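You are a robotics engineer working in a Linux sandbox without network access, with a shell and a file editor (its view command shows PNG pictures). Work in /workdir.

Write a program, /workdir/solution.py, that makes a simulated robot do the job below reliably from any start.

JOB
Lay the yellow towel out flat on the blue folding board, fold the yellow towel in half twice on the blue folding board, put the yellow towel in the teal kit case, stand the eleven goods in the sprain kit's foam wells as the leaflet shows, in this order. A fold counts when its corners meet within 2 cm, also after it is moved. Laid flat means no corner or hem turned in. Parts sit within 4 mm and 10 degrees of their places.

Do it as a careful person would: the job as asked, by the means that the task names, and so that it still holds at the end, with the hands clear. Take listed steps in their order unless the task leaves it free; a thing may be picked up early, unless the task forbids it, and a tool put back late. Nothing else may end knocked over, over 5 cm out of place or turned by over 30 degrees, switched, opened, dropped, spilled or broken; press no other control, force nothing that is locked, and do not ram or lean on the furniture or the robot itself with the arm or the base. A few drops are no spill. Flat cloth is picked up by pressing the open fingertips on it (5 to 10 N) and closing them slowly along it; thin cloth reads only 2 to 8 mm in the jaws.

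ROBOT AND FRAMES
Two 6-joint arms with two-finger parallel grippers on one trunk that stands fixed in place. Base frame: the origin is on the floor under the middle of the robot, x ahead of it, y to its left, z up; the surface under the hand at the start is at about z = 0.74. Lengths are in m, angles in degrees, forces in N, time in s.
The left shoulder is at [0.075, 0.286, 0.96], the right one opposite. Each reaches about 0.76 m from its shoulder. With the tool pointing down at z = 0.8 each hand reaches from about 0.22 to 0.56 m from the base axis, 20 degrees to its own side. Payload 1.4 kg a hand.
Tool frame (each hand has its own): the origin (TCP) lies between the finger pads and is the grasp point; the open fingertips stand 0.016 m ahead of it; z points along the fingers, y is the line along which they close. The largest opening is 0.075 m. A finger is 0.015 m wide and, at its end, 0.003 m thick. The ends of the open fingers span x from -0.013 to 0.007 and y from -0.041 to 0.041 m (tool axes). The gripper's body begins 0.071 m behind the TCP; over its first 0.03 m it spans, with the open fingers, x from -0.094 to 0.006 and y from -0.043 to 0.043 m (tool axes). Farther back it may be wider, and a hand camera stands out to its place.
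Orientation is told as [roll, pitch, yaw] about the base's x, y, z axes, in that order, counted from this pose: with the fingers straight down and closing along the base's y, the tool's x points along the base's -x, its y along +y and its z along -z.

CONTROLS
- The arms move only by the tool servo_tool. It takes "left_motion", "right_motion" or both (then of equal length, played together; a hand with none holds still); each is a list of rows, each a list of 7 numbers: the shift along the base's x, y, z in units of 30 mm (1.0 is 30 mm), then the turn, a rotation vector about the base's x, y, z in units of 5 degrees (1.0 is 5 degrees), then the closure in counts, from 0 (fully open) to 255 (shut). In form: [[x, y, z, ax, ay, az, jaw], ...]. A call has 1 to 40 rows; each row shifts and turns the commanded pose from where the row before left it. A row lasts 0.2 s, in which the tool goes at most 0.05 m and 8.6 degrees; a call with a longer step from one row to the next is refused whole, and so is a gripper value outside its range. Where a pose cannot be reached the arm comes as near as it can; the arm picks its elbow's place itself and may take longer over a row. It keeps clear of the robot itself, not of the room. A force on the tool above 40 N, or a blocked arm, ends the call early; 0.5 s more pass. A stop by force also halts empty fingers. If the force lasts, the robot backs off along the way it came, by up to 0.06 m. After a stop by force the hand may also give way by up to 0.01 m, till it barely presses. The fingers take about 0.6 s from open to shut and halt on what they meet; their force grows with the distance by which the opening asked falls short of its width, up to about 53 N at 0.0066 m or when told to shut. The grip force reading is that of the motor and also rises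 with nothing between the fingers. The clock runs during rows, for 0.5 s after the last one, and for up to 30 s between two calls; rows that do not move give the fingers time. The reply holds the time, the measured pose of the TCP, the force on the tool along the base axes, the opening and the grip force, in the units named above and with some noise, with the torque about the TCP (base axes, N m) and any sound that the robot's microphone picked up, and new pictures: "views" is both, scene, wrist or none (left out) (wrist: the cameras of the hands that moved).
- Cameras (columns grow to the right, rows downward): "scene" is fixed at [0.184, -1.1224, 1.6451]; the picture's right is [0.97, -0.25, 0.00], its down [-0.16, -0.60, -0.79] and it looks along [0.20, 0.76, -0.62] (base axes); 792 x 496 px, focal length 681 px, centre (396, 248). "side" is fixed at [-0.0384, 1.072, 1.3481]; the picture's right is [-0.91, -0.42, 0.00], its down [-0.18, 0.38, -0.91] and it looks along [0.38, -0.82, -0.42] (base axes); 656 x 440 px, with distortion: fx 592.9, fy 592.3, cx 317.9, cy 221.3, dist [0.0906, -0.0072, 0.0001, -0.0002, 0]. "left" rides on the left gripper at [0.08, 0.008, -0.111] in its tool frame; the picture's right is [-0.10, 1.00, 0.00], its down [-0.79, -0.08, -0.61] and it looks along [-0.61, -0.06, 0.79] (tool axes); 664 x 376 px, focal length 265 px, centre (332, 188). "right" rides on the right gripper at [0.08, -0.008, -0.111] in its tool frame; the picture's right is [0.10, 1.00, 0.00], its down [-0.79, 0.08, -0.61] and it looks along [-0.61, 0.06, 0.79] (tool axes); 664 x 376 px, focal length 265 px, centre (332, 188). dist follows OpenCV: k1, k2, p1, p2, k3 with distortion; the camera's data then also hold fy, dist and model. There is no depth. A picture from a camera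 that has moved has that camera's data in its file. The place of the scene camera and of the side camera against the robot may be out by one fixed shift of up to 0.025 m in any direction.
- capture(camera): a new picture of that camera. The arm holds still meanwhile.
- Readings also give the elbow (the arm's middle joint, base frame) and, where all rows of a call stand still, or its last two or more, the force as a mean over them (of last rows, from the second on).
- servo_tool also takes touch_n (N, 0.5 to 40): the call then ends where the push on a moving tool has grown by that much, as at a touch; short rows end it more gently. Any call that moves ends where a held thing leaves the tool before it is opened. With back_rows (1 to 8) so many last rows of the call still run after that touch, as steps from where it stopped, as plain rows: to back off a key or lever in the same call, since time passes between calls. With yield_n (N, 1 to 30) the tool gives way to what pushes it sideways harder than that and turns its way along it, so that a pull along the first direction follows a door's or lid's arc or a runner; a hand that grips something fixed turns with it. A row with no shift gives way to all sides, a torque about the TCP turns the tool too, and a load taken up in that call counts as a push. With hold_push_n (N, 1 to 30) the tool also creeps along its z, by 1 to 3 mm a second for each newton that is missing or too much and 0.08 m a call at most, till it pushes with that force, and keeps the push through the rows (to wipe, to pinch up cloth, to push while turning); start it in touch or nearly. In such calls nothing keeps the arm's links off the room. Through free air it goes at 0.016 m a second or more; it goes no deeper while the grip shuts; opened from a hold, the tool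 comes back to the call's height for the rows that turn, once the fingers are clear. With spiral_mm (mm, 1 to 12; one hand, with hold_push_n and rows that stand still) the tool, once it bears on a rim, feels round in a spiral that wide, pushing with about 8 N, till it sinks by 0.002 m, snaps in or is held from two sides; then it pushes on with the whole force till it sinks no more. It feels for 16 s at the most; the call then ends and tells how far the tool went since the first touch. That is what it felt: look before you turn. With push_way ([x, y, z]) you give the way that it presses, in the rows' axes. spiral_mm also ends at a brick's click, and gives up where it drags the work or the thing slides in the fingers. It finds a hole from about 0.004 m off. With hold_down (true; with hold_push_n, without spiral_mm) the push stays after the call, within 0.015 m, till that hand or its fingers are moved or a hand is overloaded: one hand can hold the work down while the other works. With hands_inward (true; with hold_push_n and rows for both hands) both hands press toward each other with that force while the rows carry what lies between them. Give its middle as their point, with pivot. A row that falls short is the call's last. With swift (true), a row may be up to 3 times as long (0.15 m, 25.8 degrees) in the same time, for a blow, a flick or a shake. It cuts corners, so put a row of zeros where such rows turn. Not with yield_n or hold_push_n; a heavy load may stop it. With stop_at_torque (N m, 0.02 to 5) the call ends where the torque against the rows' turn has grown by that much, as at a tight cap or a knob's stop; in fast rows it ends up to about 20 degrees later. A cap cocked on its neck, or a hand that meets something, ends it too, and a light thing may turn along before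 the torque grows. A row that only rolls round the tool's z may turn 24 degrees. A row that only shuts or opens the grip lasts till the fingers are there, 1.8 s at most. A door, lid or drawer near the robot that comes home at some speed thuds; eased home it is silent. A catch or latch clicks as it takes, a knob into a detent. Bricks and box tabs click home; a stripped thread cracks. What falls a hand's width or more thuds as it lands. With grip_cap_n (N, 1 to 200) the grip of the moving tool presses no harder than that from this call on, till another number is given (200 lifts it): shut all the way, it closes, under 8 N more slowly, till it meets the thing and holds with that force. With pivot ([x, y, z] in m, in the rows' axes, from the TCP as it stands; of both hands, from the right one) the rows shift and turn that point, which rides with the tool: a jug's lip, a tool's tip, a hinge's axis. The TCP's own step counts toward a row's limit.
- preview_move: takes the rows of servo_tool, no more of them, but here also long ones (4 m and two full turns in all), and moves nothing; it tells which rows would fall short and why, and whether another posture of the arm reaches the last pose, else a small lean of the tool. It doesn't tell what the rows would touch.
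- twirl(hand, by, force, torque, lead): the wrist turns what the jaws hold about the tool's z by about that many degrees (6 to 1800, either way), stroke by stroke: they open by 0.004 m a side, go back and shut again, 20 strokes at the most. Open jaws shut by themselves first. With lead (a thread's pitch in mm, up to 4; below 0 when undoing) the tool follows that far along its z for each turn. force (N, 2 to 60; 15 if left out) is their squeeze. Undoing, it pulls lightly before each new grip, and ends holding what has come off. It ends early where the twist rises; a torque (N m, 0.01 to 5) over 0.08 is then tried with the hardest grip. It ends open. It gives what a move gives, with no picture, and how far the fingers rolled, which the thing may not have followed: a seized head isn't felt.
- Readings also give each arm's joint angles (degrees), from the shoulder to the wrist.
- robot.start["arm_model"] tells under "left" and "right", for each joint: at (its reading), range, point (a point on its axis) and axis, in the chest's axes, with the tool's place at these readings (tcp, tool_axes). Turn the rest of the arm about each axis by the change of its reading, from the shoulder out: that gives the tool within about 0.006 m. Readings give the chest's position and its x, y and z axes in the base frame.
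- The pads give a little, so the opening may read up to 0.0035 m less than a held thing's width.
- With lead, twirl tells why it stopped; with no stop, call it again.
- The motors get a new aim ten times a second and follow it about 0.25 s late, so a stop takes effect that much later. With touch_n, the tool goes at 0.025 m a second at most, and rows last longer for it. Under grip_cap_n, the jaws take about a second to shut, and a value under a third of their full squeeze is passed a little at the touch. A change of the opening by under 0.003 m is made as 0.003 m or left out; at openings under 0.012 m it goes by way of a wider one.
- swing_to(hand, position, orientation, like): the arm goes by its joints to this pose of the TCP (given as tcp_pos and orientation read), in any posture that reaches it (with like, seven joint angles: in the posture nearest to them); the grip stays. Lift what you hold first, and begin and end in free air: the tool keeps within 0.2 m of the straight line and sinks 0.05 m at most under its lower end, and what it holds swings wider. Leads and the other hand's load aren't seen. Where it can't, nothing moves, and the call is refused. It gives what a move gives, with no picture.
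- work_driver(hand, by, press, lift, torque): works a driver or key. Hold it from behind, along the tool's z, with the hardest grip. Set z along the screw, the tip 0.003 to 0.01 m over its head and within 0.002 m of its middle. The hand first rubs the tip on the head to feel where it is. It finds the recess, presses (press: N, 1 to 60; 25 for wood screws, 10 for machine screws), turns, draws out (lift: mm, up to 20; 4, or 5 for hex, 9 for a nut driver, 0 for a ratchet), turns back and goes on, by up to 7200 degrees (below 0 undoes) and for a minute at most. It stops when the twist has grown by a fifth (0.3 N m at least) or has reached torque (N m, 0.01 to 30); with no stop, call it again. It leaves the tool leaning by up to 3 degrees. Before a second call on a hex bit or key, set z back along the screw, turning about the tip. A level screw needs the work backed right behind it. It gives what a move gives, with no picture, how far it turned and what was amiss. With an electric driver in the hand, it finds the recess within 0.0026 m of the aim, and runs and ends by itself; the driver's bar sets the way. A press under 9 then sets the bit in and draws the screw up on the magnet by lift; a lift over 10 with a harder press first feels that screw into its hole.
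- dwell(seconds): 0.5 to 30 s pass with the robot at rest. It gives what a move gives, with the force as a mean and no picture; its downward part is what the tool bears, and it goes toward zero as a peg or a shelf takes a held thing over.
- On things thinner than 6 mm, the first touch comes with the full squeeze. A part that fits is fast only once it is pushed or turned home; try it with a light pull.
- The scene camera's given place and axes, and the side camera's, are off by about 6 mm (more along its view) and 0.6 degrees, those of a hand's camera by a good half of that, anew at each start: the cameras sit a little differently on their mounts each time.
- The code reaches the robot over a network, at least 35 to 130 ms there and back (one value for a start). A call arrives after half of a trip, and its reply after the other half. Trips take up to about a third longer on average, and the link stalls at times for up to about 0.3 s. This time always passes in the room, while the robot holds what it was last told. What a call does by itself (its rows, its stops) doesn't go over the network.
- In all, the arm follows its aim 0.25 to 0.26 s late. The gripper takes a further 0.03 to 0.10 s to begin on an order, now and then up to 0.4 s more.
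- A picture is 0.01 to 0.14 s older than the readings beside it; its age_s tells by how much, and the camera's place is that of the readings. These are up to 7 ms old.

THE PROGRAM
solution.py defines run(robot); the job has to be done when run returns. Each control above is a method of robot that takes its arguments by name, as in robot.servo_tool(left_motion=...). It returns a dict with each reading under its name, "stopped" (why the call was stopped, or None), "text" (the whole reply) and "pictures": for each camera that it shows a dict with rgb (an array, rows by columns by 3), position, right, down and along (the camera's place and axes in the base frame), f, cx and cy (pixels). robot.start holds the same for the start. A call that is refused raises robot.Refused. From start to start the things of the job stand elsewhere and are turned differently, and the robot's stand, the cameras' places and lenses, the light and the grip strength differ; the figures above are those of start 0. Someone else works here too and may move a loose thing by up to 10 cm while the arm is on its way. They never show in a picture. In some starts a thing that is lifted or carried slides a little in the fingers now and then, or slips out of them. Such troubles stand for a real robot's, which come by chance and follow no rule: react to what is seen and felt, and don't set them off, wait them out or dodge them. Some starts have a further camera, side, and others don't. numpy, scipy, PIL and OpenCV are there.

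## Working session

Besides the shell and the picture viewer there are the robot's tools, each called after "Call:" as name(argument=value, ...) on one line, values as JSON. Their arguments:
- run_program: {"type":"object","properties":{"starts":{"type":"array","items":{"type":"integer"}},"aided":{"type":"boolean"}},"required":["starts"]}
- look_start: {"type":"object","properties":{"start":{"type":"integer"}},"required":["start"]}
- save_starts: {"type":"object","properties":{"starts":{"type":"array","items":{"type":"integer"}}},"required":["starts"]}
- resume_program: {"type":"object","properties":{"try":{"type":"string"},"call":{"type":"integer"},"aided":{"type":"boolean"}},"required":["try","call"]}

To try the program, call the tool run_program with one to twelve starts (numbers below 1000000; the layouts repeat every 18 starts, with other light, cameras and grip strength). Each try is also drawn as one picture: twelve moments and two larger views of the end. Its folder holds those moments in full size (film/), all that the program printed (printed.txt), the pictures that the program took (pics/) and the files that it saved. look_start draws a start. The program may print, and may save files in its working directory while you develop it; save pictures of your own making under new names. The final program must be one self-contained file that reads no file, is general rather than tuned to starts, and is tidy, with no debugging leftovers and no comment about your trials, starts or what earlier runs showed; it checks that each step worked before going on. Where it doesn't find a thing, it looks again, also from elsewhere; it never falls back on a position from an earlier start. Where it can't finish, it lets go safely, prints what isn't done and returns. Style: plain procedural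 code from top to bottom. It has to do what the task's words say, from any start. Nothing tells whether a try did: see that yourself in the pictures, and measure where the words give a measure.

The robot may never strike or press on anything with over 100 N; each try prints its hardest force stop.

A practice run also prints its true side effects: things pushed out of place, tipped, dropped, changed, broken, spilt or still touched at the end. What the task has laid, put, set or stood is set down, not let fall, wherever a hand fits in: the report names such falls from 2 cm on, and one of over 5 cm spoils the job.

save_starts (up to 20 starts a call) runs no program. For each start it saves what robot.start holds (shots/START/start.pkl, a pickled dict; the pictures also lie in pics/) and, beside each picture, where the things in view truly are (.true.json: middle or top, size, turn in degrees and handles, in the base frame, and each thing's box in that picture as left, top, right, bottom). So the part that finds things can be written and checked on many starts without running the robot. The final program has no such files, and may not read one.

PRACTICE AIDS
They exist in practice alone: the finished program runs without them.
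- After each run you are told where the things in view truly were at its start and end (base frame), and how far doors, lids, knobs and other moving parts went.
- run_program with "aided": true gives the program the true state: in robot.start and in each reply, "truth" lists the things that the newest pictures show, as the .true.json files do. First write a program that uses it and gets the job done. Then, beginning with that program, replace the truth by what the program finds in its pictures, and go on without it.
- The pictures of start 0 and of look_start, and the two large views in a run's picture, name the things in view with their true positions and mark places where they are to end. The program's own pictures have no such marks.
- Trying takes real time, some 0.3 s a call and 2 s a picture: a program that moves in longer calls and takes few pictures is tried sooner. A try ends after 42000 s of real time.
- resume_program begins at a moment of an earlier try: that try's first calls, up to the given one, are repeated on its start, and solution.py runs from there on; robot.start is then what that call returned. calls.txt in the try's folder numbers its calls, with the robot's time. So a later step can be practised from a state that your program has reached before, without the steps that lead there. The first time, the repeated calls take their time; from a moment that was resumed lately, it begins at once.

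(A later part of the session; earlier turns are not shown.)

```bash
cd /workdir && find . -maxdepth 3 -name calls.txt | sort | tail -30; cat tmp/judge042.py | head -60
```

```text
./runs/035_start715/calls.txt
./runs/035_start733/calls.txt
./runs/035_start751/calls.txt
./runs/035_start769/calls.txt
./runs/035_start787/calls.txt
./runs/040_start112/calls.txt
./runs/040_start113/calls.txt
./runs/040_start114/calls.txt
./runs/040_start115/calls.txt
./runs/040_start116/calls.txt
./runs/040_start117/calls.txt
./runs/040_start118/calls.txt
./runs/040_start119/calls.txt
./runs/040_start120/calls.txt
./runs/040_start121/calls.txt
./runs/040_start122/calls.txt
./runs/040_start123/calls.txt
./runs/041_start122/calls.txt
./runs/042_start124/calls.txt
./runs/042_start125/calls.txt
./runs/042_start126/calls.txt
./runs/042_start127/calls.txt
./runs/042_start128/calls.txt
./runs/042_start129/calls.txt
./runs/042_start130/calls.txt
./runs/042_start131/calls.txt
./runs/042_start132/calls.txt
./runs/042_start133/calls.txt
./runs/042_start134/calls.txt
./runs/042_start135/calls.txt
import numpy as np
W={'b':[(.135,.0795),(.135,.0265)],'c':[(.135,-.0265)],'j':[(.135,-.0787)],'r':[(.076,.0795),(.076,.0265)],'x':[(.076,-.0177)],'v':[(.0911,-.0568),(.0911,-.0878),(.0611,-.0568),(.0611,-.0878)]}
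R={
124:("398 -26 397 -14 390 -26 395 -36","388 -91 -92","523 -68 524 -16 522 -122 521 -173 465 -15 464 -68 462 -110 477 -150 447 -181 475 -181 448 -150",-92),
125:("399 61 392 77 403 67 399 67","404 -5 -89","538 24 538 75 539 -29 539 -81 479 23 478 76 479 -21 495 -91 466 -61 467 -92 495 -60",90),
126:("524 -111 521 -107 523 -108 526 -119","501 -162 -89","635 -80 635 -134 637 -188 637 -241 576 -135 576 -82 577 -179 564 -250 593 -219 594 -250 563 -219",-91),
127:("396 -43 382 -43 392 -50 392 -38","390 -111 -83","515 -16 521 -69 528 -123 533 -176 462 -78 456 -23 469 -121 458 -161 462 -193 487 -157 490 -188",97),
128:("446 83 438 85 443 86 445 73","439 9 -95","580 78 575 24 571 -28 567 -81 522 81 517 28 512 -15 524 -54 494 -52 522 -85 493 -84",85),
129:("317 93 308 84 308 94 311 95","319 25 -89","453 54 453 106 454 1 455 -51 393 106 395 52 396 8 412 -60 383 -62 382 -31 412 -30",-89),
130:("372 -5 380 -6 375 -21 373 -10","369 -79 -92","506 -5 504 -58 503 -110 500 -163 445 -58 448 -4 443 -101 458 -140 456 -170 426 -170 428 -139",-92),
131:("370 -50 369 -49 369 -40 364 -50","375 -127 -90","509 -101 509 -48 510 -155 510 -208 452 -102 451 -50 450 -144 465 -184 465 -215 436 -185 436 -216",90),
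132:("493 22 486 34 486 39 494 38","487 -32 -90","621 48 621 -4 622 -59 622 -112 562 -6 560 48 563 -49 548 -90 578 -90 578 -121 549 -120",90),
133:("349 106 343 107 347 103 349 93","347 28 -90","481 55 482 107 481 2 481 -50 423 107 422 54 422 12 408 -29 408 -59 437 -59 438 -28",90),
134:("332 -24 329 -11 333 -14 333 -12","337 -90 -89","471 -60 470 -7 474 -114 474 -164 411 -12 412 -63 413 -105 401 -177 429 -144 430 -175 400 -146",92),
135:("433 -15 434 -6 434 -4 436 -2","427 -80 -89","562 -52 561 1 562 -106 564 -159 501 1 502 -53 504 -98 489 -168 519 -166 490 -137 518 -136",-88)}
n=lambda s:np.array(s.split(),float)
for s,(c,k,g,y) in R.items():
    c=n(c).reshape(4,2);k=n(k);g=n(g).reshape(11,2);a=np.radians(k[2]+90);L=(g-k[:2])@np.array([[np.cos(a),-np.sin(a)],[np.sin(a),np.cos(a)]])
    e=[np.linalg.norm(np.array(W[t])*1000-p,axis=1).min() for t,p in zip('bbcjrrxvvvv',L)]
    print(s,'corners %.1f'%np.linalg.norm(c[:,None]-c,axis=2).max(),'worst good %.1f mm'%max(e),'box turn %d'%((y-k[2]+90)%180-90))
```

```bash
cd /workdir && for d in runs/042_start*; do echo "$d calls=$(wc -l < $d/calls.txt) left=$(grep -ci 'left the tool\|slip\|thud' $d/calls.txt) printed=$(wc -c < $d/printed.txt)"; done; ls runs/042_start124; head -5 runs/042_start124/calls.txt | cut -c1-300; tail -3 runs/042_start124/calls.txt | cut -c1-300
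```

```text
runs/042_start124 calls=300 left=0 printed=0
runs/042_start125 calls=387 left=0 printed=0
runs/042_start126 calls=637 left=0 printed=0
runs/042_start127 calls=514 left=0 printed=0
runs/042_start128 calls=456 left=0 printed=0
runs/042_start129 calls=522 left=0 printed=0
runs/042_start130 calls=706 left=0 printed=0
runs/042_start131 calls=349 left=0 printed=0
runs/042_start132 calls=542 left=0 printed=0
runs/042_start133 calls=635 left=0 printed=0
runs/042_start134 calls=320 left=0 printed=0
runs/042_start135 calls=311 left=0 printed=0
calls.txt
film
film.png
pics
printed.txt
solution.py
1 3.0 s servo_tool
2 5.2 s servo_tool
3 5.3 s capture
4 7.3 s servo_tool
5 7.4 s capture
298 608.7 s servo_tool
299 608.8 s capture
300 613.5 s servo_tool
```

Call:
run_program(starts=[136,137,138,139,140,141,142,143,144,145,146,147])

```text
start 136: the program ran to its end; ended at 1213 s after 529 calls; force stops 0; side effects: none; picture: runs/043_start136/film.png
truly, at the start (base frame, m): yellow towel middle [0.434, 0.375, 0.764], its own corners [[0.446, 0.458, 0.749], [0.378, 0.359, 0.748], [0.427, 0.231, 0.765], [0.513, 0.413, 0.75]], 40% lying open; blue folding board top [0.455, 0.35, 0.746], turned -90.0 degrees; teal kit case top [0.391, 0.009, 0.744], turned -92.0 degrees; teal kit case middle [0.453, 0.007, 0.752], turned -92.0 degrees; beige crepe bandage middle [0.329, -0.176, 0.765], turned -111.0 degrees; beige crepe bandage middle [0.737, -0.314, 0.765], turned -101.0 degrees; blue spray can middle [0.495, -0.386, 0.785], turned 24.0 degrees; green balm jar middle [0.537, -0.314, 0.76], turned -156.0 degrees; white strapping roll middle [0.42, -0.219, 0.752], turned -122.0 degrees; white strapping roll middle [0.343, -0.346, 0.752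], turned 118.0 degrees; red plaster box middle [0.573, -0.154, 0.767], turned -109.0 degrees; pink saline vial middle [0.486, -0.174, 0.766], turned -161.0 degrees; pink saline vial middle [0.58, -0.253, 0.766], turned -77.0 degrees; pink saline vial middle [0.399, -0.28, 0.766], turned -13.0 degrees; pink saline vial middle [0.597, -0.301, 0.766], turned 36.0 degrees
truly, at the end (base frame, m): yellow towel middle [0.387, 0.015, 0.757], its own corners [[0.458, 0.076, 0.753], [0.455, 0.084, 0.747], [0.464, 0.065, 0.763], [0.46, 0.08, 0.759]], 25% lying open; blue folding board top [0.455, 0.35, 0.746], turned -90.0 degrees; teal kit case top [0.39, 0.009, 0.744], turned -92.0 degrees; teal kit case middle [0.453, 0.007, 0.752], turned -92.0 degrees; beige crepe bandage middle [0.59, 0.081, 0.769], turned -125.0 degrees; beige crepe bandage middle [0.588, 0.028, 0.769], turned -67.0 degrees; blue spray can middle [0.586, -0.025, 0.789], turned 20.0 degrees; green balm jar middle [0.584, -0.078, 0.764], turned -154.0 degrees; white strapping roll middle [0.528, 0.03, 0.756], turned -124.0 degrees; white strapping roll middle [0.529, 0.084, 0.756], turned 109.0 degrees; red plaster box middle [0.528, -0.014, 0.771], turned -92.0 degrees; pink saline vial middle [0.541, -0.085, 0.77], turned -163.0 degrees; pink saline vial middle [0.512, -0.053, 0.77], turned -79.0 degrees; pink saline vial middle [0.543, -0.054, 0.77], turned -18.0 degrees; pink saline vial middle [0.511, -0.084, 0.77], turned 50.0 degrees

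start 137: the program ran to its end; ended at 1008 s after 468 calls; force stops 0; side effects: none; picture: runs/043_start137/film.png
truly, at the start (base frame, m): yellow towel middle [0.378, 0.362, 0.763], its own corners [[0.383, 0.45, 0.749], [0.322, 0.344, 0.748], [0.375, 0.213, 0.773], [0.442, 0.389, 0.749]], 41% lying open; blue folding board top [0.355, 0.3, 0.746], turned -90.0 degrees; teal kit case top [0.261, -0.03, 0.744], turned -92.0 degrees; teal kit case middle [0.324, -0.032, 0.752], turned -92.0 degrees; beige crepe bandage middle [0.218, -0.318, 0.765], turned 152.0 degrees; beige crepe bandage middle [0.558, -0.207, 0.765], turned -103.0 degrees; blue spray can middle [0.54, -0.282, 0.785], turned -133.0 degrees; green balm jar middle [0.22, -0.4, 0.76], turned -111.0 degrees; white strapping roll middle [0.323, -0.216, 0.752], turned 178.0 degrees; white strapping roll middle [0.356, -0.347, 0.752], turned 10.0 degrees; red plaster box middle [0.404, -0.249, 0.767], turned 78.0 degrees; pink saline vial middle [0.274, -0.325, 0.766], turned 89.0 degrees; pink saline vial middle [0.556, -0.356, 0.766], turned -94.0 degrees; pink saline vial middle [0.424, -0.206, 0.766], turned 92.0 degrees; pink saline vial middle [0.482, -0.22, 0.766], turned 152.0 degrees
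truly, at the end (base frame, m): yellow towel middle [0.267, -0.034, 0.756], its own corners [[0.335, 0.032, 0.752], [0.348, 0.028, 0.761], [0.343, 0.012, 0.774], [0.33, 0.03, 0.747]], 27% lying open; blue folding board top [0.355, 0.3, 0.746], turned -90.0 degrees; teal kit case top [0.261, -0.03, 0.744], turned -92.0 degrees; teal kit case middle [0.324, -0.033, 0.752], turned -92.0 degrees; beige crepe bandage middle [0.46, -0.012, 0.769], turned 119.0 degrees; beige crepe bandage middle [0.46, 0.042, 0.769], turned -54.0 degrees; blue spray can middle [0.458, -0.065, 0.789], turned -135.0 degrees; green balm jar middle [0.455, -0.118, 0.764], turned -113.0 degrees; white strapping roll middle [0.402, 0.043, 0.756], turned 177.0 degrees; white strapping roll middle [0.4, -0.01, 0.756], turned 8.0 degrees; red plaster box middle [0.398, -0.052, 0.771], turned 88.0 degrees; pink saline vial middle [0.383, -0.093, 0.77], turned 26.0 degrees; pink saline vial middle [0.381, -0.123, 0.77], turned -88.0 degrees; pink saline vial middle [0.413, -0.092, 0.77], turned 90.0 degrees; pink saline vial middle [0.411, -0.123, 0.77], turned 150.0 degrees

start 138: the program ran to its end; ended at 1351 s after 589 calls; force stops 0; side effects: none; picture: runs/043_start138/film.png
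truly, at the start (base frame, m): yellow towel middle [0.428, 0.218, 0.764], its own corners [[0.422, 0.302, 0.749], [0.379, 0.187, 0.749], [0.433, 0.085, 0.76], [0.487, 0.279, 0.749]], 34% lying open; blue folding board top [0.405, 0.25, 0.746], turned -90.0 degrees; teal kit case top [0.353, -0.082, 0.744], turned -95.0 degrees; teal kit case middle [0.415, -0.088, 0.752], turned -95.0 degrees; beige crepe bandage middle [0.273, -0.335, 0.765], turned -30.0 degrees; beige crepe bandage middle [0.363, -0.347, 0.765], turned 2.0 degrees; blue spray can middle [0.586, -0.354, 0.785], turned 73.0 degrees; green balm jar middle [0.376, -0.271, 0.76], turned -166.0 degrees; white strapping roll middle [0.415, -0.428, 0.752], turned 14.0 degrees; white strapping roll middle [0.439, -0.279, 0.752], turned -84.0 degrees; red plaster box middle [0.281, -0.455, 0.767], turned 29.0 degrees; pink saline vial middle [0.497, -0.301, 0.766], turned 160.0 degrees; pink saline vial middle [0.64, -0.319, 0.766], turned 159.0 degrees; pink saline vial middle [0.27, -0.277, 0.766], turned 96.0 degrees; pink saline vial middle [0.49, -0.256, 0.766], turned -85.0 degrees
truly, at the end (base frame, m): yellow towel middle [0.348, -0.074, 0.757], its own corners [[0.423, -0.02, 0.747], [0.421, -0.007, 0.752], [0.421, -0.014, 0.758], [0.418, -0.018, 0.769]], 25% lying open; teal kit case top [0.353, -0.082, 0.744], turned -95.0 degrees; teal kit case middle [0.415, -0.088, 0.752], turned -95.0 degrees; beige crepe bandage middle [0.556, -0.021, 0.769], turned -58.0 degrees; beige crepe bandage middle [0.551, -0.074, 0.769], turned -5.0 degrees; blue spray can middle [0.547, -0.128, 0.789], turned 68.0 degrees; green balm jar middle [0.543, -0.18, 0.764], turned -171.0 degrees; white strapping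 roll middle [0.498, -0.017, 0.756], turned 12.0 degrees; white strapping roll middle [0.493, -0.07, 0.756], turned -90.0 degrees; red plaster box middle [0.488, -0.113, 0.771], turned 85.0 degrees; pink saline vial middle [0.5, -0.153, 0.77], turned 163.0 degrees; pink saline vial middle [0.468, -0.182, 0.77], turned 162.0 degrees; pink saline vial middle [0.471, -0.151, 0.77], turned 31.0 degrees; pink saline vial middle [0.497, -0.183, 0.77], turned -90.0 degrees

start 139: the program ran to its end; ended at 1441 s after 650 calls; force stops 0; side effects: none; picture: runs/043_start139/film.png
truly, at the start (base frame, m): yellow towel middle [0.4, 0.268, 0.766], its own corners [[0.416, 0.35, 0.749], [0.349, 0.249, 0.748], [0.385, 0.146, 0.749], [0.476, 0.313, 0.75]], 37% lying open; blue folding board top [0.455, 0.25, 0.746], turned -90.0 degrees; teal kit case top [0.381, -0.102, 0.744], turned -87.0 degrees; teal kit case middle [0.443, -0.098, 0.752], turned -87.0 degrees; beige crepe bandage middle [0.428, -0.355, 0.765], turned 169.0 degrees; beige crepe bandage middle [0.336, -0.297, 0.765], turned -94.0 degrees; blue spray can middle [0.56, -0.351, 0.785], turned -151.0 degrees; green balm jar middle [0.295, -0.361, 0.76], turned -105.0 degrees; white strapping roll middle [0.42, -0.268, 0.752], turned -110.0 degrees; white strapping roll middle [0.518, -0.463, 0.752], turned -44.0 degrees; red plaster box middle [0.773, -0.393, 0.767], turned -15.0 degrees; pink saline vial middle [0.548, -0.252, 0.766], turned -74.0 degrees; pink saline vial middle [0.411, -0.426, 0.766], turned 146.0 degrees; pink saline vial middle [0.64, -0.323, 0.766], turned 37.0 degrees; pink saline vial middle [0.476, -0.298, 0.766], turned -127.0 degrees
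truly, at the end (base frame, m): yellow towel middle [0.369, -0.105, 0.758], its own corners [[0.432, -0.029, 0.758], [0.432, -0.034, 0.765], [0.424, -0.028, 0.747], [0.417, -0.033, 0.756]], 25% lying open; blue folding board top [0.455, 0.25, 0.746], turned -90.0 degrees; teal kit case top [0.372, -0.105, 0.744], turned -85.0 degrees; teal kit case middle [0.434, -0.1, 0.752], turned -85.0 degrees; beige crepe bandage middle [0.562, -0.009, 0.769], turned 173.0 degrees; beige crepe bandage middle [0.567, -0.062, 0.769], turned -90.0 degrees; blue spray can middle [0.572, -0.114, 0.789], turned -146.0 degrees; green balm jar middle [0.575, -0.168, 0.764], turned -139.0 degrees; white strapping roll middle [0.501, -0.014, 0.756], turned -107.0 degrees; white strapping roll middle [0.506, -0.067, 0.756], turned -25.0 degrees; red plaster box middle [0.511, -0.11, 0.771], turned 95.0 degrees; pink saline vial middle [0.53, -0.149, 0.77], turned -67.0 degrees; pink saline vial middle [0.533, -0.181, 0.77], turned 151.0 degrees; pink saline vial middle [0.502, -0.183, 0.77], turned 43.0 degrees; pink saline vial middle [0.5, -0.152, 0.77], turned -122.0 degrees

start 140: the program ran to its end; ended at 1088 s after 502 calls; force stops 0; side effects: none; picture: runs/043_start140/film.png
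truly, at the start (base frame, m): yellow towel middle [0.513, 0.331, 0.762], its own corners [[0.508, 0.418, 0.749], [0.456, 0.305, 0.749], [0.606, 0.186, 0.749], [0.596, 0.384, 0.749]], 47% lying open; blue folding board top [0.455, 0.3, 0.746], turned -90.0 degrees; teal kit case top [0.396, -0.038, 0.744], turned -100.0 degrees; teal kit case middle [0.458, -0.049, 0.752], turned -100.0 degrees; beige crepe bandage middle [0.277, -0.23, 0.765], turned -90.0 degrees; beige crepe bandage middle [0.544, -0.308, 0.765], turned 160.0 degrees; blue spray can middle [0.62, -0.284, 0.785], turned -47.0 degrees; green balm jar middle [0.439, -0.439, 0.76], turned 28.0 degrees; white strapping roll middle [0.468, -0.23, 0.752], turned -80.0 degrees; white strapping roll middle [0.325, -0.32, 0.752], turned -125.0 degrees; red plaster box middle [0.531, -0.378, 0.767], turned 97.0 degrees; pink saline vial middle [0.553, -0.232, 0.766], turned 160.0 degrees; pink saline vial middle [0.364, -0.221, 0.766], turned -22.0 degrees; pink saline vial middle [0.415, -0.216, 0.766], turned -179.0 degrees; pink saline vial middle [0.476, -0.292, 0.766], turned 101.0 degrees
truly, at the end (base frame, m): yellow towel middle [0.391, -0.035, 0.758], its own corners [[0.472, 0.027, 0.764], [0.466, 0.022, 0.753], [0.464, 0.016, 0.747], [0.462, 0.017, 0.766]], 26% lying open; blue folding board top [0.455, 0.3, 0.746], turned -90.0 degrees; teal kit case top [0.396, -0.038, 0.744], turned -100.0 degrees; teal kit case middle [0.458, -0.049, 0.752], turned -100.0 degrees; beige crepe bandage middle [0.604, 0.007, 0.769], turned -131.0 degrees; beige crepe bandage middle [0.595, -0.046, 0.769], turned 148.0 degrees; blue spray can middle [0.586, -0.099, 0.789], turned -28.0 degrees; green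 balm jar middle [0.576, -0.15, 0.764], turned 16.0 degrees; white strapping roll middle [0.536, -0.036, 0.756], turned -61.0 degrees; white strapping roll middle [0.545, 0.016, 0.756], turned -136.0 degrees; red plaster box middle [0.529, -0.079, 0.771], turned 80.0 degrees; pink saline vial middle [0.509, -0.116, 0.77], turned 150.0 degrees; pink saline vial middle [0.504, -0.147, 0.77], turned -32.0 degrees; pink saline vial middle [0.532, -0.15, 0.77], turned 172.0 degrees; pink saline vial middle [0.539, -0.121, 0.77], turned 91.0 degrees

start 141: the program ran to its end; ended at 1028 s after 454 calls; force stops 0; side effects: none; picture: runs/043_start141/film.png
truly, at the start (base frame, m): yellow towel middle [0.308, 0.282, 0.765], its own corners [[0.291, 0.38, 0.749], [0.263, 0.255, 0.749], [0.355, 0.172, 0.763], [0.352, 0.377, 0.749]], 36% lying open; blue folding board top [0.355, 0.3, 0.746], turned -90.0 degrees; teal kit case top [0.306, -0.038, 0.744], turned -89.0 degrees; teal kit case middle [0.369, -0.037, 0.752], turned -89.0 degrees; beige crepe bandage middle [0.45, -0.248, 0.765], turned 81.0 degrees; beige crepe bandage middle [0.236, -0.427, 0.765], turned 3.0 degrees; blue spray can middle [0.673, -0.307, 0.785], turned 80.0 degrees; green balm jar middle [0.31, -0.366, 0.76], turned 15.0 degrees; white strapping roll middle [0.592, -0.328, 0.752], turned -39.0 degrees; white strapping roll middle [0.309, -0.287, 0.752], turned 47.0 degrees; red plaster box middle [0.568, -0.234, 0.767], turned -89.0 degrees; pink saline vial middle [0.398, -0.203, 0.766], turned -97.0 degrees; pink saline vial middle [0.467, -0.367, 0.766], turned 115.0 degrees; pink saline vial middle [0.373, -0.437, 0.766], turned 175.0 degrees; pink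 saline vial middle [0.186, -0.257, 0.766], turned -180.0 degrees
truly, at the end (base frame, m): yellow towel middle [0.305, -0.034, 0.757], its own corners [[0.371, 0.026, 0.747], [0.367, 0.038, 0.752], [0.376, 0.033, 0.755], [0.372, 0.035, 0.767]], 26% lying open; blue folding board top [0.355, 0.3, 0.746], turned -90.0 degrees; teal kit case top [0.306, -0.038, 0.744], turned -89.0 degrees; teal kit case middle [0.368, -0.037, 0.752], turned -89.0 degrees; beige crepe bandage middle [0.501, 0.044, 0.769], turned 81.0 degrees; beige crepe bandage middle [0.502, -0.008, 0.769], turned 20.0 degrees; blue spray can middle [0.504, -0.063, 0.789], turned 82.0 degrees; green balm jar middle [0.504, -0.113, 0.764], turned 16.0 degrees; white strapping roll middle [0.444, -0.011, 0.756], turned -74.0 degrees; white strapping roll middle [0.443, 0.043, 0.756], turned 50.0 degrees; red plaster box middle [0.444, -0.053, 0.771], turned -89.0 degrees; pink saline vial middle [0.46, -0.092, 0.77], turned -96.0 degrees; pink saline vial middle [0.461, -0.123, 0.77], turned 117.0 degrees; pink saline vial middle [0.43, -0.094, 0.77], turned 176.0 degrees; pink saline vial middle [0.432, -0.125, 0.77], turned -177.0 degrees

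start 142: the program ran to its end; ended at 676 s after 324 calls; force stops 0; side effects: none; picture: runs/043_start142/film.png
truly, at the start (base frame, m): yellow towel middle [0.397, 0.237, 0.763], its own corners [[0.407, 0.323, 0.749], [0.342, 0.221, 0.749], [0.408, 0.085, 0.749], [0.474, 0.287, 0.75]], 42% lying open; blue folding board top [0.405, 0.25, 0.746], turned -90.0 degrees; teal kit case top [0.325, -0.089, 0.744], turned -92.0 degrees; teal kit case middle [0.388, -0.091, 0.752], turned -92.0 degrees; beige crepe bandage middle [0.426, -0.268, 0.765], turned -81.0 degrees; beige crepe bandage middle [0.485, -0.353, 0.765], turned -47.0 degrees; blue spray can middle [0.642, -0.359, 0.785], turned 17.0 degrees; green balm jar middle [0.577, -0.416, 0.76], turned 86.0 degrees; white strapping roll middle [0.413, -0.35, 0.752], turned -8.0 degrees; white strapping roll middle [0.289, -0.347, 0.752], turned 167.0 degrees; red plaster box middle [0.545, -0.248, 0.767], turned -96.0 degrees; pink saline vial middle [0.282, -0.282, 0.766], turned -154.0 degrees; pink saline vial middle [0.616, -0.149, 0.766], turned 131.0 degrees; pink saline vial middle [0.349, -0.273, 0.766], turned 45.0 degrees; pink saline vial middle [0.617, -0.281, 0.766], turned 70.0 degrees
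truly, at the end (base frame, m): yellow towel middle [0.324, -0.088, 0.757], its own corners [[0.394, -0.013, 0.755], [0.399, -0.025, 0.764], [0.371, -0.02, 0.747], [0.379, -0.018, 0.754]], 27% lying open; blue folding board top [0.405, 0.25, 0.746], turned -90.0 degrees; teal kit case top [0.325, -0.089, 0.744], turned -92.0 degrees; teal kit case middle [0.388, -0.091, 0.752], turned -92.0 degrees; beige crepe bandage middle [0.524, -0.015, 0.769], turned -84.0 degrees; beige crepe bandage middle [0.522, -0.069, 0.769], turned -50.0 degrees; blue spray can middle [0.522, -0.121, 0.789], turned 22.0 degrees; green balm jar middle [0.521, -0.172, 0.764], turned 91.0 degrees; white strapping roll middle [0.465, -0.015, 0.756], turned -10.0 degrees; white strapping roll middle [0.464, -0.068, 0.756], turned 179.0 degrees; red plaster box middle [0.462, -0.11, 0.771], turned -92.0 degrees; pink saline vial middle [0.476, -0.181, 0.77], turned -156.0 degrees; pink saline vial middle [0.447, -0.182, 0.77], turned 123.0 degrees; pink saline vial middle [0.476, -0.15, 0.77], turned 43.0 degrees; pink saline vial middle [0.447, -0.151, 0.77], turned 69.0 degrees

start 143: the program ran to its end; ended at 1267 s after 552 calls; force stops 0; side effects: none; picture: runs/043_start143/film.png
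truly, at the start (base frame, m): yellow towel middle [0.34, 0.33, 0.766], its own corners [[0.332, 0.404, 0.749], [0.307, 0.3, 0.749], [0.39, 0.175, 0.749], [0.413, 0.412, 0.75]], 38% lying open; blue folding board top [0.405, 0.35, 0.746], turned -90.0 degrees; teal kit case top [0.341, -0.005, 0.744], turned -89.0 degrees; teal kit case middle [0.404, -0.004, 0.752], turned -89.0 degrees; beige crepe bandage middle [0.228, -0.195, 0.765], turned 74.0 degrees; beige crepe bandage middle [0.303, -0.193, 0.765], turned -131.0 degrees; blue spray can middle [0.564, -0.184, 0.785], turned 8.0 degrees; green balm jar middle [0.534, -0.273, 0.76], turned 87.0 degrees; white strapping roll middle [0.671, -0.23, 0.752], turned -92.0 degrees; white strapping roll middle [0.422, -0.177, 0.752], turned -133.0 degrees; red plaster box middle [0.428, -0.256, 0.767], turned 80.0 degrees; pink saline vial middle [0.313, -0.285, 0.766], turned -39.0 degrees; pink saline vial middle [0.593, -0.305, 0.766], turned 1.0 degrees; pink saline vial middle [0.613, -0.059, 0.766], turned 134.0 degrees; pink saline vial middle [0.353, -0.295, 0.766], turned -141.0 degrees
truly, at the end (base frame, m): yellow towel middle [0.33, -0.004, 0.758], its own corners [[0.389, 0.074, 0.748], [0.379, 0.067, 0.771], [0.386, 0.08, 0.768], [0.387, 0.068, 0.754]], 25% lying open; blue folding board top [0.405, 0.35, 0.746], turned -90.0 degrees; teal kit case top [0.341, -0.005, 0.744], turned -89.0 degrees; teal kit case middle [0.403, -0.004, 0.752], turned -89.0 degrees; beige crepe bandage middle [0.538, 0.024, 0.769], turned 75.0 degrees; beige crepe bandage middle [0.537, 0.077, 0.769], turned -139.0 degrees; blue spray can middle [0.539, -0.03, 0.789], turned 7.0 degrees; green balm jar middle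 [0.54, -0.083, 0.764], turned 89.0 degrees; white strapping roll middle [0.479, 0.023, 0.756], turned -51.0 degrees; white strapping roll middle [0.478, 0.076, 0.756], turned -134.0 degrees; red plaster box middle [0.479, -0.02, 0.771], turned 90.0 degrees; pink saline vial middle [0.496, -0.09, 0.77], turned -35.0 degrees; pink saline vial middle [0.465, -0.061, 0.77], turned 2.0 degrees; pink saline vial middle [0.466, -0.091, 0.77], turned 92.0 degrees; pink saline vial middle [0.495, -0.06, 0.77], turned -139.0 degrees

start 144: the program ran to its end; ended at 1472 s after 651 calls; force stops 0; side effects: none; picture: runs/043_start144/film.png
truly, at the start (base frame, m): yellow towel middle [0.484, 0.161, 0.764], its own corners [[0.491, 0.249, 0.749], [0.431, 0.143, 0.748], [0.468, 0.025, 0.749], [0.57, 0.229, 0.75]], 35% lying open; blue folding board top [0.455, 0.2, 0.746], turned -90.0 degrees; teal kit case top [0.385, -0.151, 0.744], turned -89.0 degrees; teal kit case middle [0.447, -0.149, 0.752], turned -89.0 degrees; beige crepe bandage middle [0.335, -0.411, 0.765], turned -124.0 degrees; beige crepe bandage middle [0.637, -0.318, 0.765], turned -33.0 degrees; blue spray can middle [0.465, -0.419, 0.785], turned 43.0 degrees; green balm jar middle [0.61, -0.478, 0.76], turned 62.0 degrees; white strapping roll middle [0.647, -0.413, 0.752], turned 93.0 degrees; white strapping roll middle [0.44, -0.511, 0.752], turned 53.0 degrees; red plaster box middle [0.462, -0.343, 0.767], turned -37.0 degrees; pink saline vial middle [0.474, -0.294, 0.766], turned -7.0 degrees; pink saline vial middle [0.349, -0.358, 0.766], turned -178.0 degrees; pink saline vial middle [0.577, -0.366, 0.766], turned 151.0 degrees; pink saline vial middle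 [0.313, -0.471, 0.766], turned 5.0 degrees
truly, at the end (base frame, m): yellow towel middle [0.388, -0.159, 0.757], its own corners [[0.461, -0.1, 0.773], [0.451, -0.094, 0.747], [0.451, -0.089, 0.754], [0.457, -0.085, 0.759]], 27% lying open; blue folding board top [0.455, 0.2, 0.746], turned -90.0 degrees; teal kit case top [0.386, -0.154, 0.744], turned -90.0 degrees; teal kit case middle [0.448, -0.154, 0.752], turned -90.0 degrees; beige crepe bandage middle [0.584, -0.074, 0.769], turned -123.0 degrees; beige crepe bandage middle [0.582, -0.126, 0.769], turned 20.0 degrees; blue spray can middle [0.584, -0.181, 0.789], turned 42.0 degrees; green balm jar middle [0.582, -0.231, 0.764], turned 68.0 degrees; white strapping roll middle [0.523, -0.126, 0.756], turned 165.0 degrees; white strapping roll middle [0.522, -0.074, 0.756], turned 59.0 degrees; red plaster box middle [0.524, -0.17, 0.771], turned -89.0 degrees; pink saline vial middle [0.509, -0.211, 0.77], turned -7.0 degrees; pink saline vial middle [0.54, -0.241, 0.77], turned -178.0 degrees; pink saline vial middle [0.509, -0.241, 0.77], turned 175.0 degrees; pink saline vial middle [0.54, -0.21, 0.77], turned 6.0 degrees

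start 145: the program ran to its end; ended at 681 s after 328 calls; force stops 0; side effects: none; picture: runs/043_start145/film.png
truly, at the start (base frame, m): yellow towel middle [0.399, 0.265, 0.766], its own corners [[0.364, 0.347, 0.749], [0.363, 0.227, 0.75], [0.472, 0.271, 0.754], [0.417, 0.357, 0.749]], 38% lying open; teal kit case top [0.328, -0.118, 0.744], turned -83.0 degrees; teal kit case middle [0.39, -0.111, 0.752], turned -83.0 degrees; beige crepe bandage middle [0.376, -0.329, 0.765], turned 164.0 degrees; beige crepe bandage middle [0.446, -0.394, 0.765], turned -107.0 degrees; blue spray can middle [0.242, -0.299, 0.785], turned 178.0 degrees; green balm jar middle [0.326, -0.433, 0.76], turned 59.0 degrees; white strapping roll middle [0.495, -0.287, 0.752], turned 64.0 degrees; white strapping roll middle [0.246, -0.373, 0.752], turned -144.0 degrees; red plaster box middle [0.629, -0.352, 0.767], turned 67.0 degrees; pink saline vial middle [0.619, -0.125, 0.766], turned -108.0 degrees; pink saline vial middle [0.704, -0.347, 0.766], turned -109.0 degrees; pink saline vial middle [0.548, -0.377, 0.766], turned 77.0 degrees; pink saline vial middle [0.604, -0.246, 0.766], turned -39.0 degrees
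truly, at the end (base frame, m): yellow towel middle [0.324, -0.108, 0.757], its own corners [[0.386, -0.043, 0.767], [0.382, -0.032, 0.758], [0.385, -0.034, 0.753], [0.386, -0.034, 0.747]], 25% lying open; teal kit case top [0.328, -0.118, 0.744], turned -83.0 degrees; teal kit case middle [0.39, -0.111, 0.752], turned -83.0 degrees; beige crepe bandage middle [0.52, -0.069, 0.769], turned 170.0 degrees; beige crepe bandage middle [0.514, -0.016, 0.769], turned -102.0 degrees; blue spray can middle [0.528, -0.123, 0.789], turned -100.0 degrees; green balm jar middle [0.534, -0.175, 0.764], turned 66.0 degrees; white strapping roll middle [0.463, -0.077, 0.756], turned 93.0 degrees; white strapping roll middle [0.456, -0.026, 0.756], turned -100.0 degrees; red plaster box middle [0.468, -0.121, 0.771], turned 97.0 degrees; pink saline vial middle [0.458, -0.162, 0.77], turned -114.0 degrees; pink saline vial middle [0.461, -0.192, 0.77], turned -82.0 degrees; pink saline vial middle [0.487, -0.157, 0.77], turned 151.0 degrees; pink saline vial middle [0.49, -0.188, 0.77], turned 51.0 degrees

start 146: the program ran to its end; ended at 2410 s after 1096 calls; force stops 0; side effects: none; picture: runs/043_start146/film.png
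truly, at the start (base frame, m): yellow towel middle [0.408, 0.326, 0.767], its own corners [[0.359, 0.409, 0.749], [0.38, 0.289, 0.749], [0.486, 0.227, 0.749], [0.434, 0.409, 0.749]], 35% lying open; blue folding board top [0.455, 0.35, 0.746], turned -90.0 degrees; teal kit case top [0.376, 0.015, 0.744], turned -95.0 degrees; teal kit case middle [0.439, 0.009, 0.752], turned -95.0 degrees; beige crepe bandage middle [0.456, -0.177, 0.765], turned 105.0 degrees; beige crepe bandage middle [0.367, -0.161, 0.765], turned -7.0 degrees; blue spray can middle [0.51, -0.264, 0.785], turned -132.0 degrees; green balm jar middle [0.635, -0.343, 0.76], turned 33.0 degrees; white strapping roll middle [0.593, -0.239, 0.752], turned 39.0 degrees; white strapping roll middle [0.457, -0.386, 0.752], turned 90.0 degrees; red plaster box middle [0.597, -0.166, 0.767], turned 72.0 degrees; pink saline vial middle [0.264, -0.191, 0.766], turned 137.0 degrees; pink saline vial middle [0.38, -0.24, 0.766], turned 103.0 degrees; pink saline vial middle [0.313, -0.164, 0.766], turned 104.0 degrees; pink saline vial middle [0.417, -0.301, 0.766], turned 24.0 degrees
truly, at the end (base frame, m): yellow towel middle [0.375, 0.014, 0.757], its own corners [[0.444, 0.082, 0.767], [0.444, 0.083, 0.752], [0.443, 0.078, 0.747], [0.445, 0.07, 0.77]], 26% lying open; blue folding board top [0.455, 0.35, 0.746], turned -90.0 degrees; teal kit case top [0.375, 0.014, 0.744], turned -95.0 degrees; teal kit case middle [0.437, 0.009, 0.752], turned -95.0 degrees; beige crepe bandage middle [0.578, 0.077, 0.769], turned 100.0 degrees; beige crepe bandage middle [0.573, 0.024, 0.769], turned -5.0 degrees; blue spray can middle [0.569, -0.029, 0.789], turned -138.0 degrees; green balm jar middle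 [0.566, -0.082, 0.764], turned 28.0 degrees; white strapping roll middle [0.52, 0.08, 0.756], turned 35.0 degrees; white strapping roll middle [0.515, 0.029, 0.756], turned 85.0 degrees; red plaster box middle [0.511, -0.015, 0.771], turned 85.0 degrees; pink saline vial middle [0.492, -0.084, 0.77], turned 81.0 degrees; pink saline vial middle [0.523, -0.055, 0.77], turned 98.0 degrees; pink saline vial middle [0.52, -0.086, 0.77], turned 100.0 degrees; pink saline vial middle [0.494, -0.053, 0.77], turned 20.0 degrees

start 147: the program ran to its end; ended at 1014 s after 467 calls; force stops 0; side effects: none; picture: runs/043_start147/film.png
truly, at the start (base frame, m): yellow towel middle [0.337, 0.341, 0.763], its own corners [[0.314, 0.432, 0.749], [0.291, 0.312, 0.748], [0.392, 0.185, 0.749], [0.41, 0.408, 0.749]], 43% lying open; blue folding board top [0.355, 0.35, 0.746], turned -90.0 degrees; teal kit case top [0.257, 0.024, 0.744], turned -89.0 degrees; teal kit case middle [0.319, 0.025, 0.752], turned -89.0 degrees; beige crepe bandage middle [0.177, -0.277, 0.765], turned 18.0 degrees; beige crepe bandage middle [0.466, -0.339, 0.765], turned 82.0 degrees; blue spray can middle [0.368, -0.284, 0.785], turned -136.0 degrees; green balm jar middle [0.306, -0.375, 0.76], turned -137.0 degrees; white strapping roll middle [0.456, -0.27, 0.752], turned 60.0 degrees; white strapping roll middle [0.324, -0.145, 0.752], turned 154.0 degrees; red plaster box middle [0.433, -0.204, 0.767], turned -81.0 degrees; pink saline vial middle [0.319, -0.212, 0.766], turned 92.0 degrees; pink saline vial middle [0.515, -0.24, 0.766], turned 150.0 degrees; pink saline vial middle [0.556, -0.28, 0.766], turned -105.0 degrees; pink saline vial middle [0.399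, -0.372, 0.766], turned -7.0 degrees
truly, at the end (base frame, m): yellow towel middle [0.254, 0.027, 0.757], its own corners [[0.311, 0.103, 0.747], [0.319, 0.09, 0.767], [0.314, 0.103, 0.766], [0.309, 0.105, 0.755]], 26% lying open; blue folding board top [0.355, 0.35, 0.746], turned -90.0 degrees; teal kit case top [0.257, 0.024, 0.744], turned -89.0 degrees; teal kit case middle [0.319, 0.025, 0.752], turned -89.0 degrees; beige crepe bandage middle [0.453, 0.055, 0.769], turned -49.0 degrees; beige crepe bandage middle [0.452, 0.106, 0.769], turned 82.0 degrees; blue spray can middle [0.454, 0.001, 0.789], turned -135.0 degrees; green balm jar middle [0.456, -0.053, 0.764], turned -137.0 degrees; white strapping roll middle [0.392, 0.105, 0.756], turned 61.0 degrees; white strapping roll middle [0.394, 0.051, 0.756], turned 153.0 degrees; red plaster box middle [0.395, 0.009, 0.771], turned -89.0 degrees; pink saline vial middle [0.383, -0.063, 0.77], turned 79.0 degrees; pink saline vial middle [0.411, -0.03, 0.77], turned 151.0 degrees; pink saline vial middle [0.382, -0.031, 0.77], turned -104.0 degrees; pink saline vial middle [0.412, -0.061, 0.77], turned -6.0 degrees
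```

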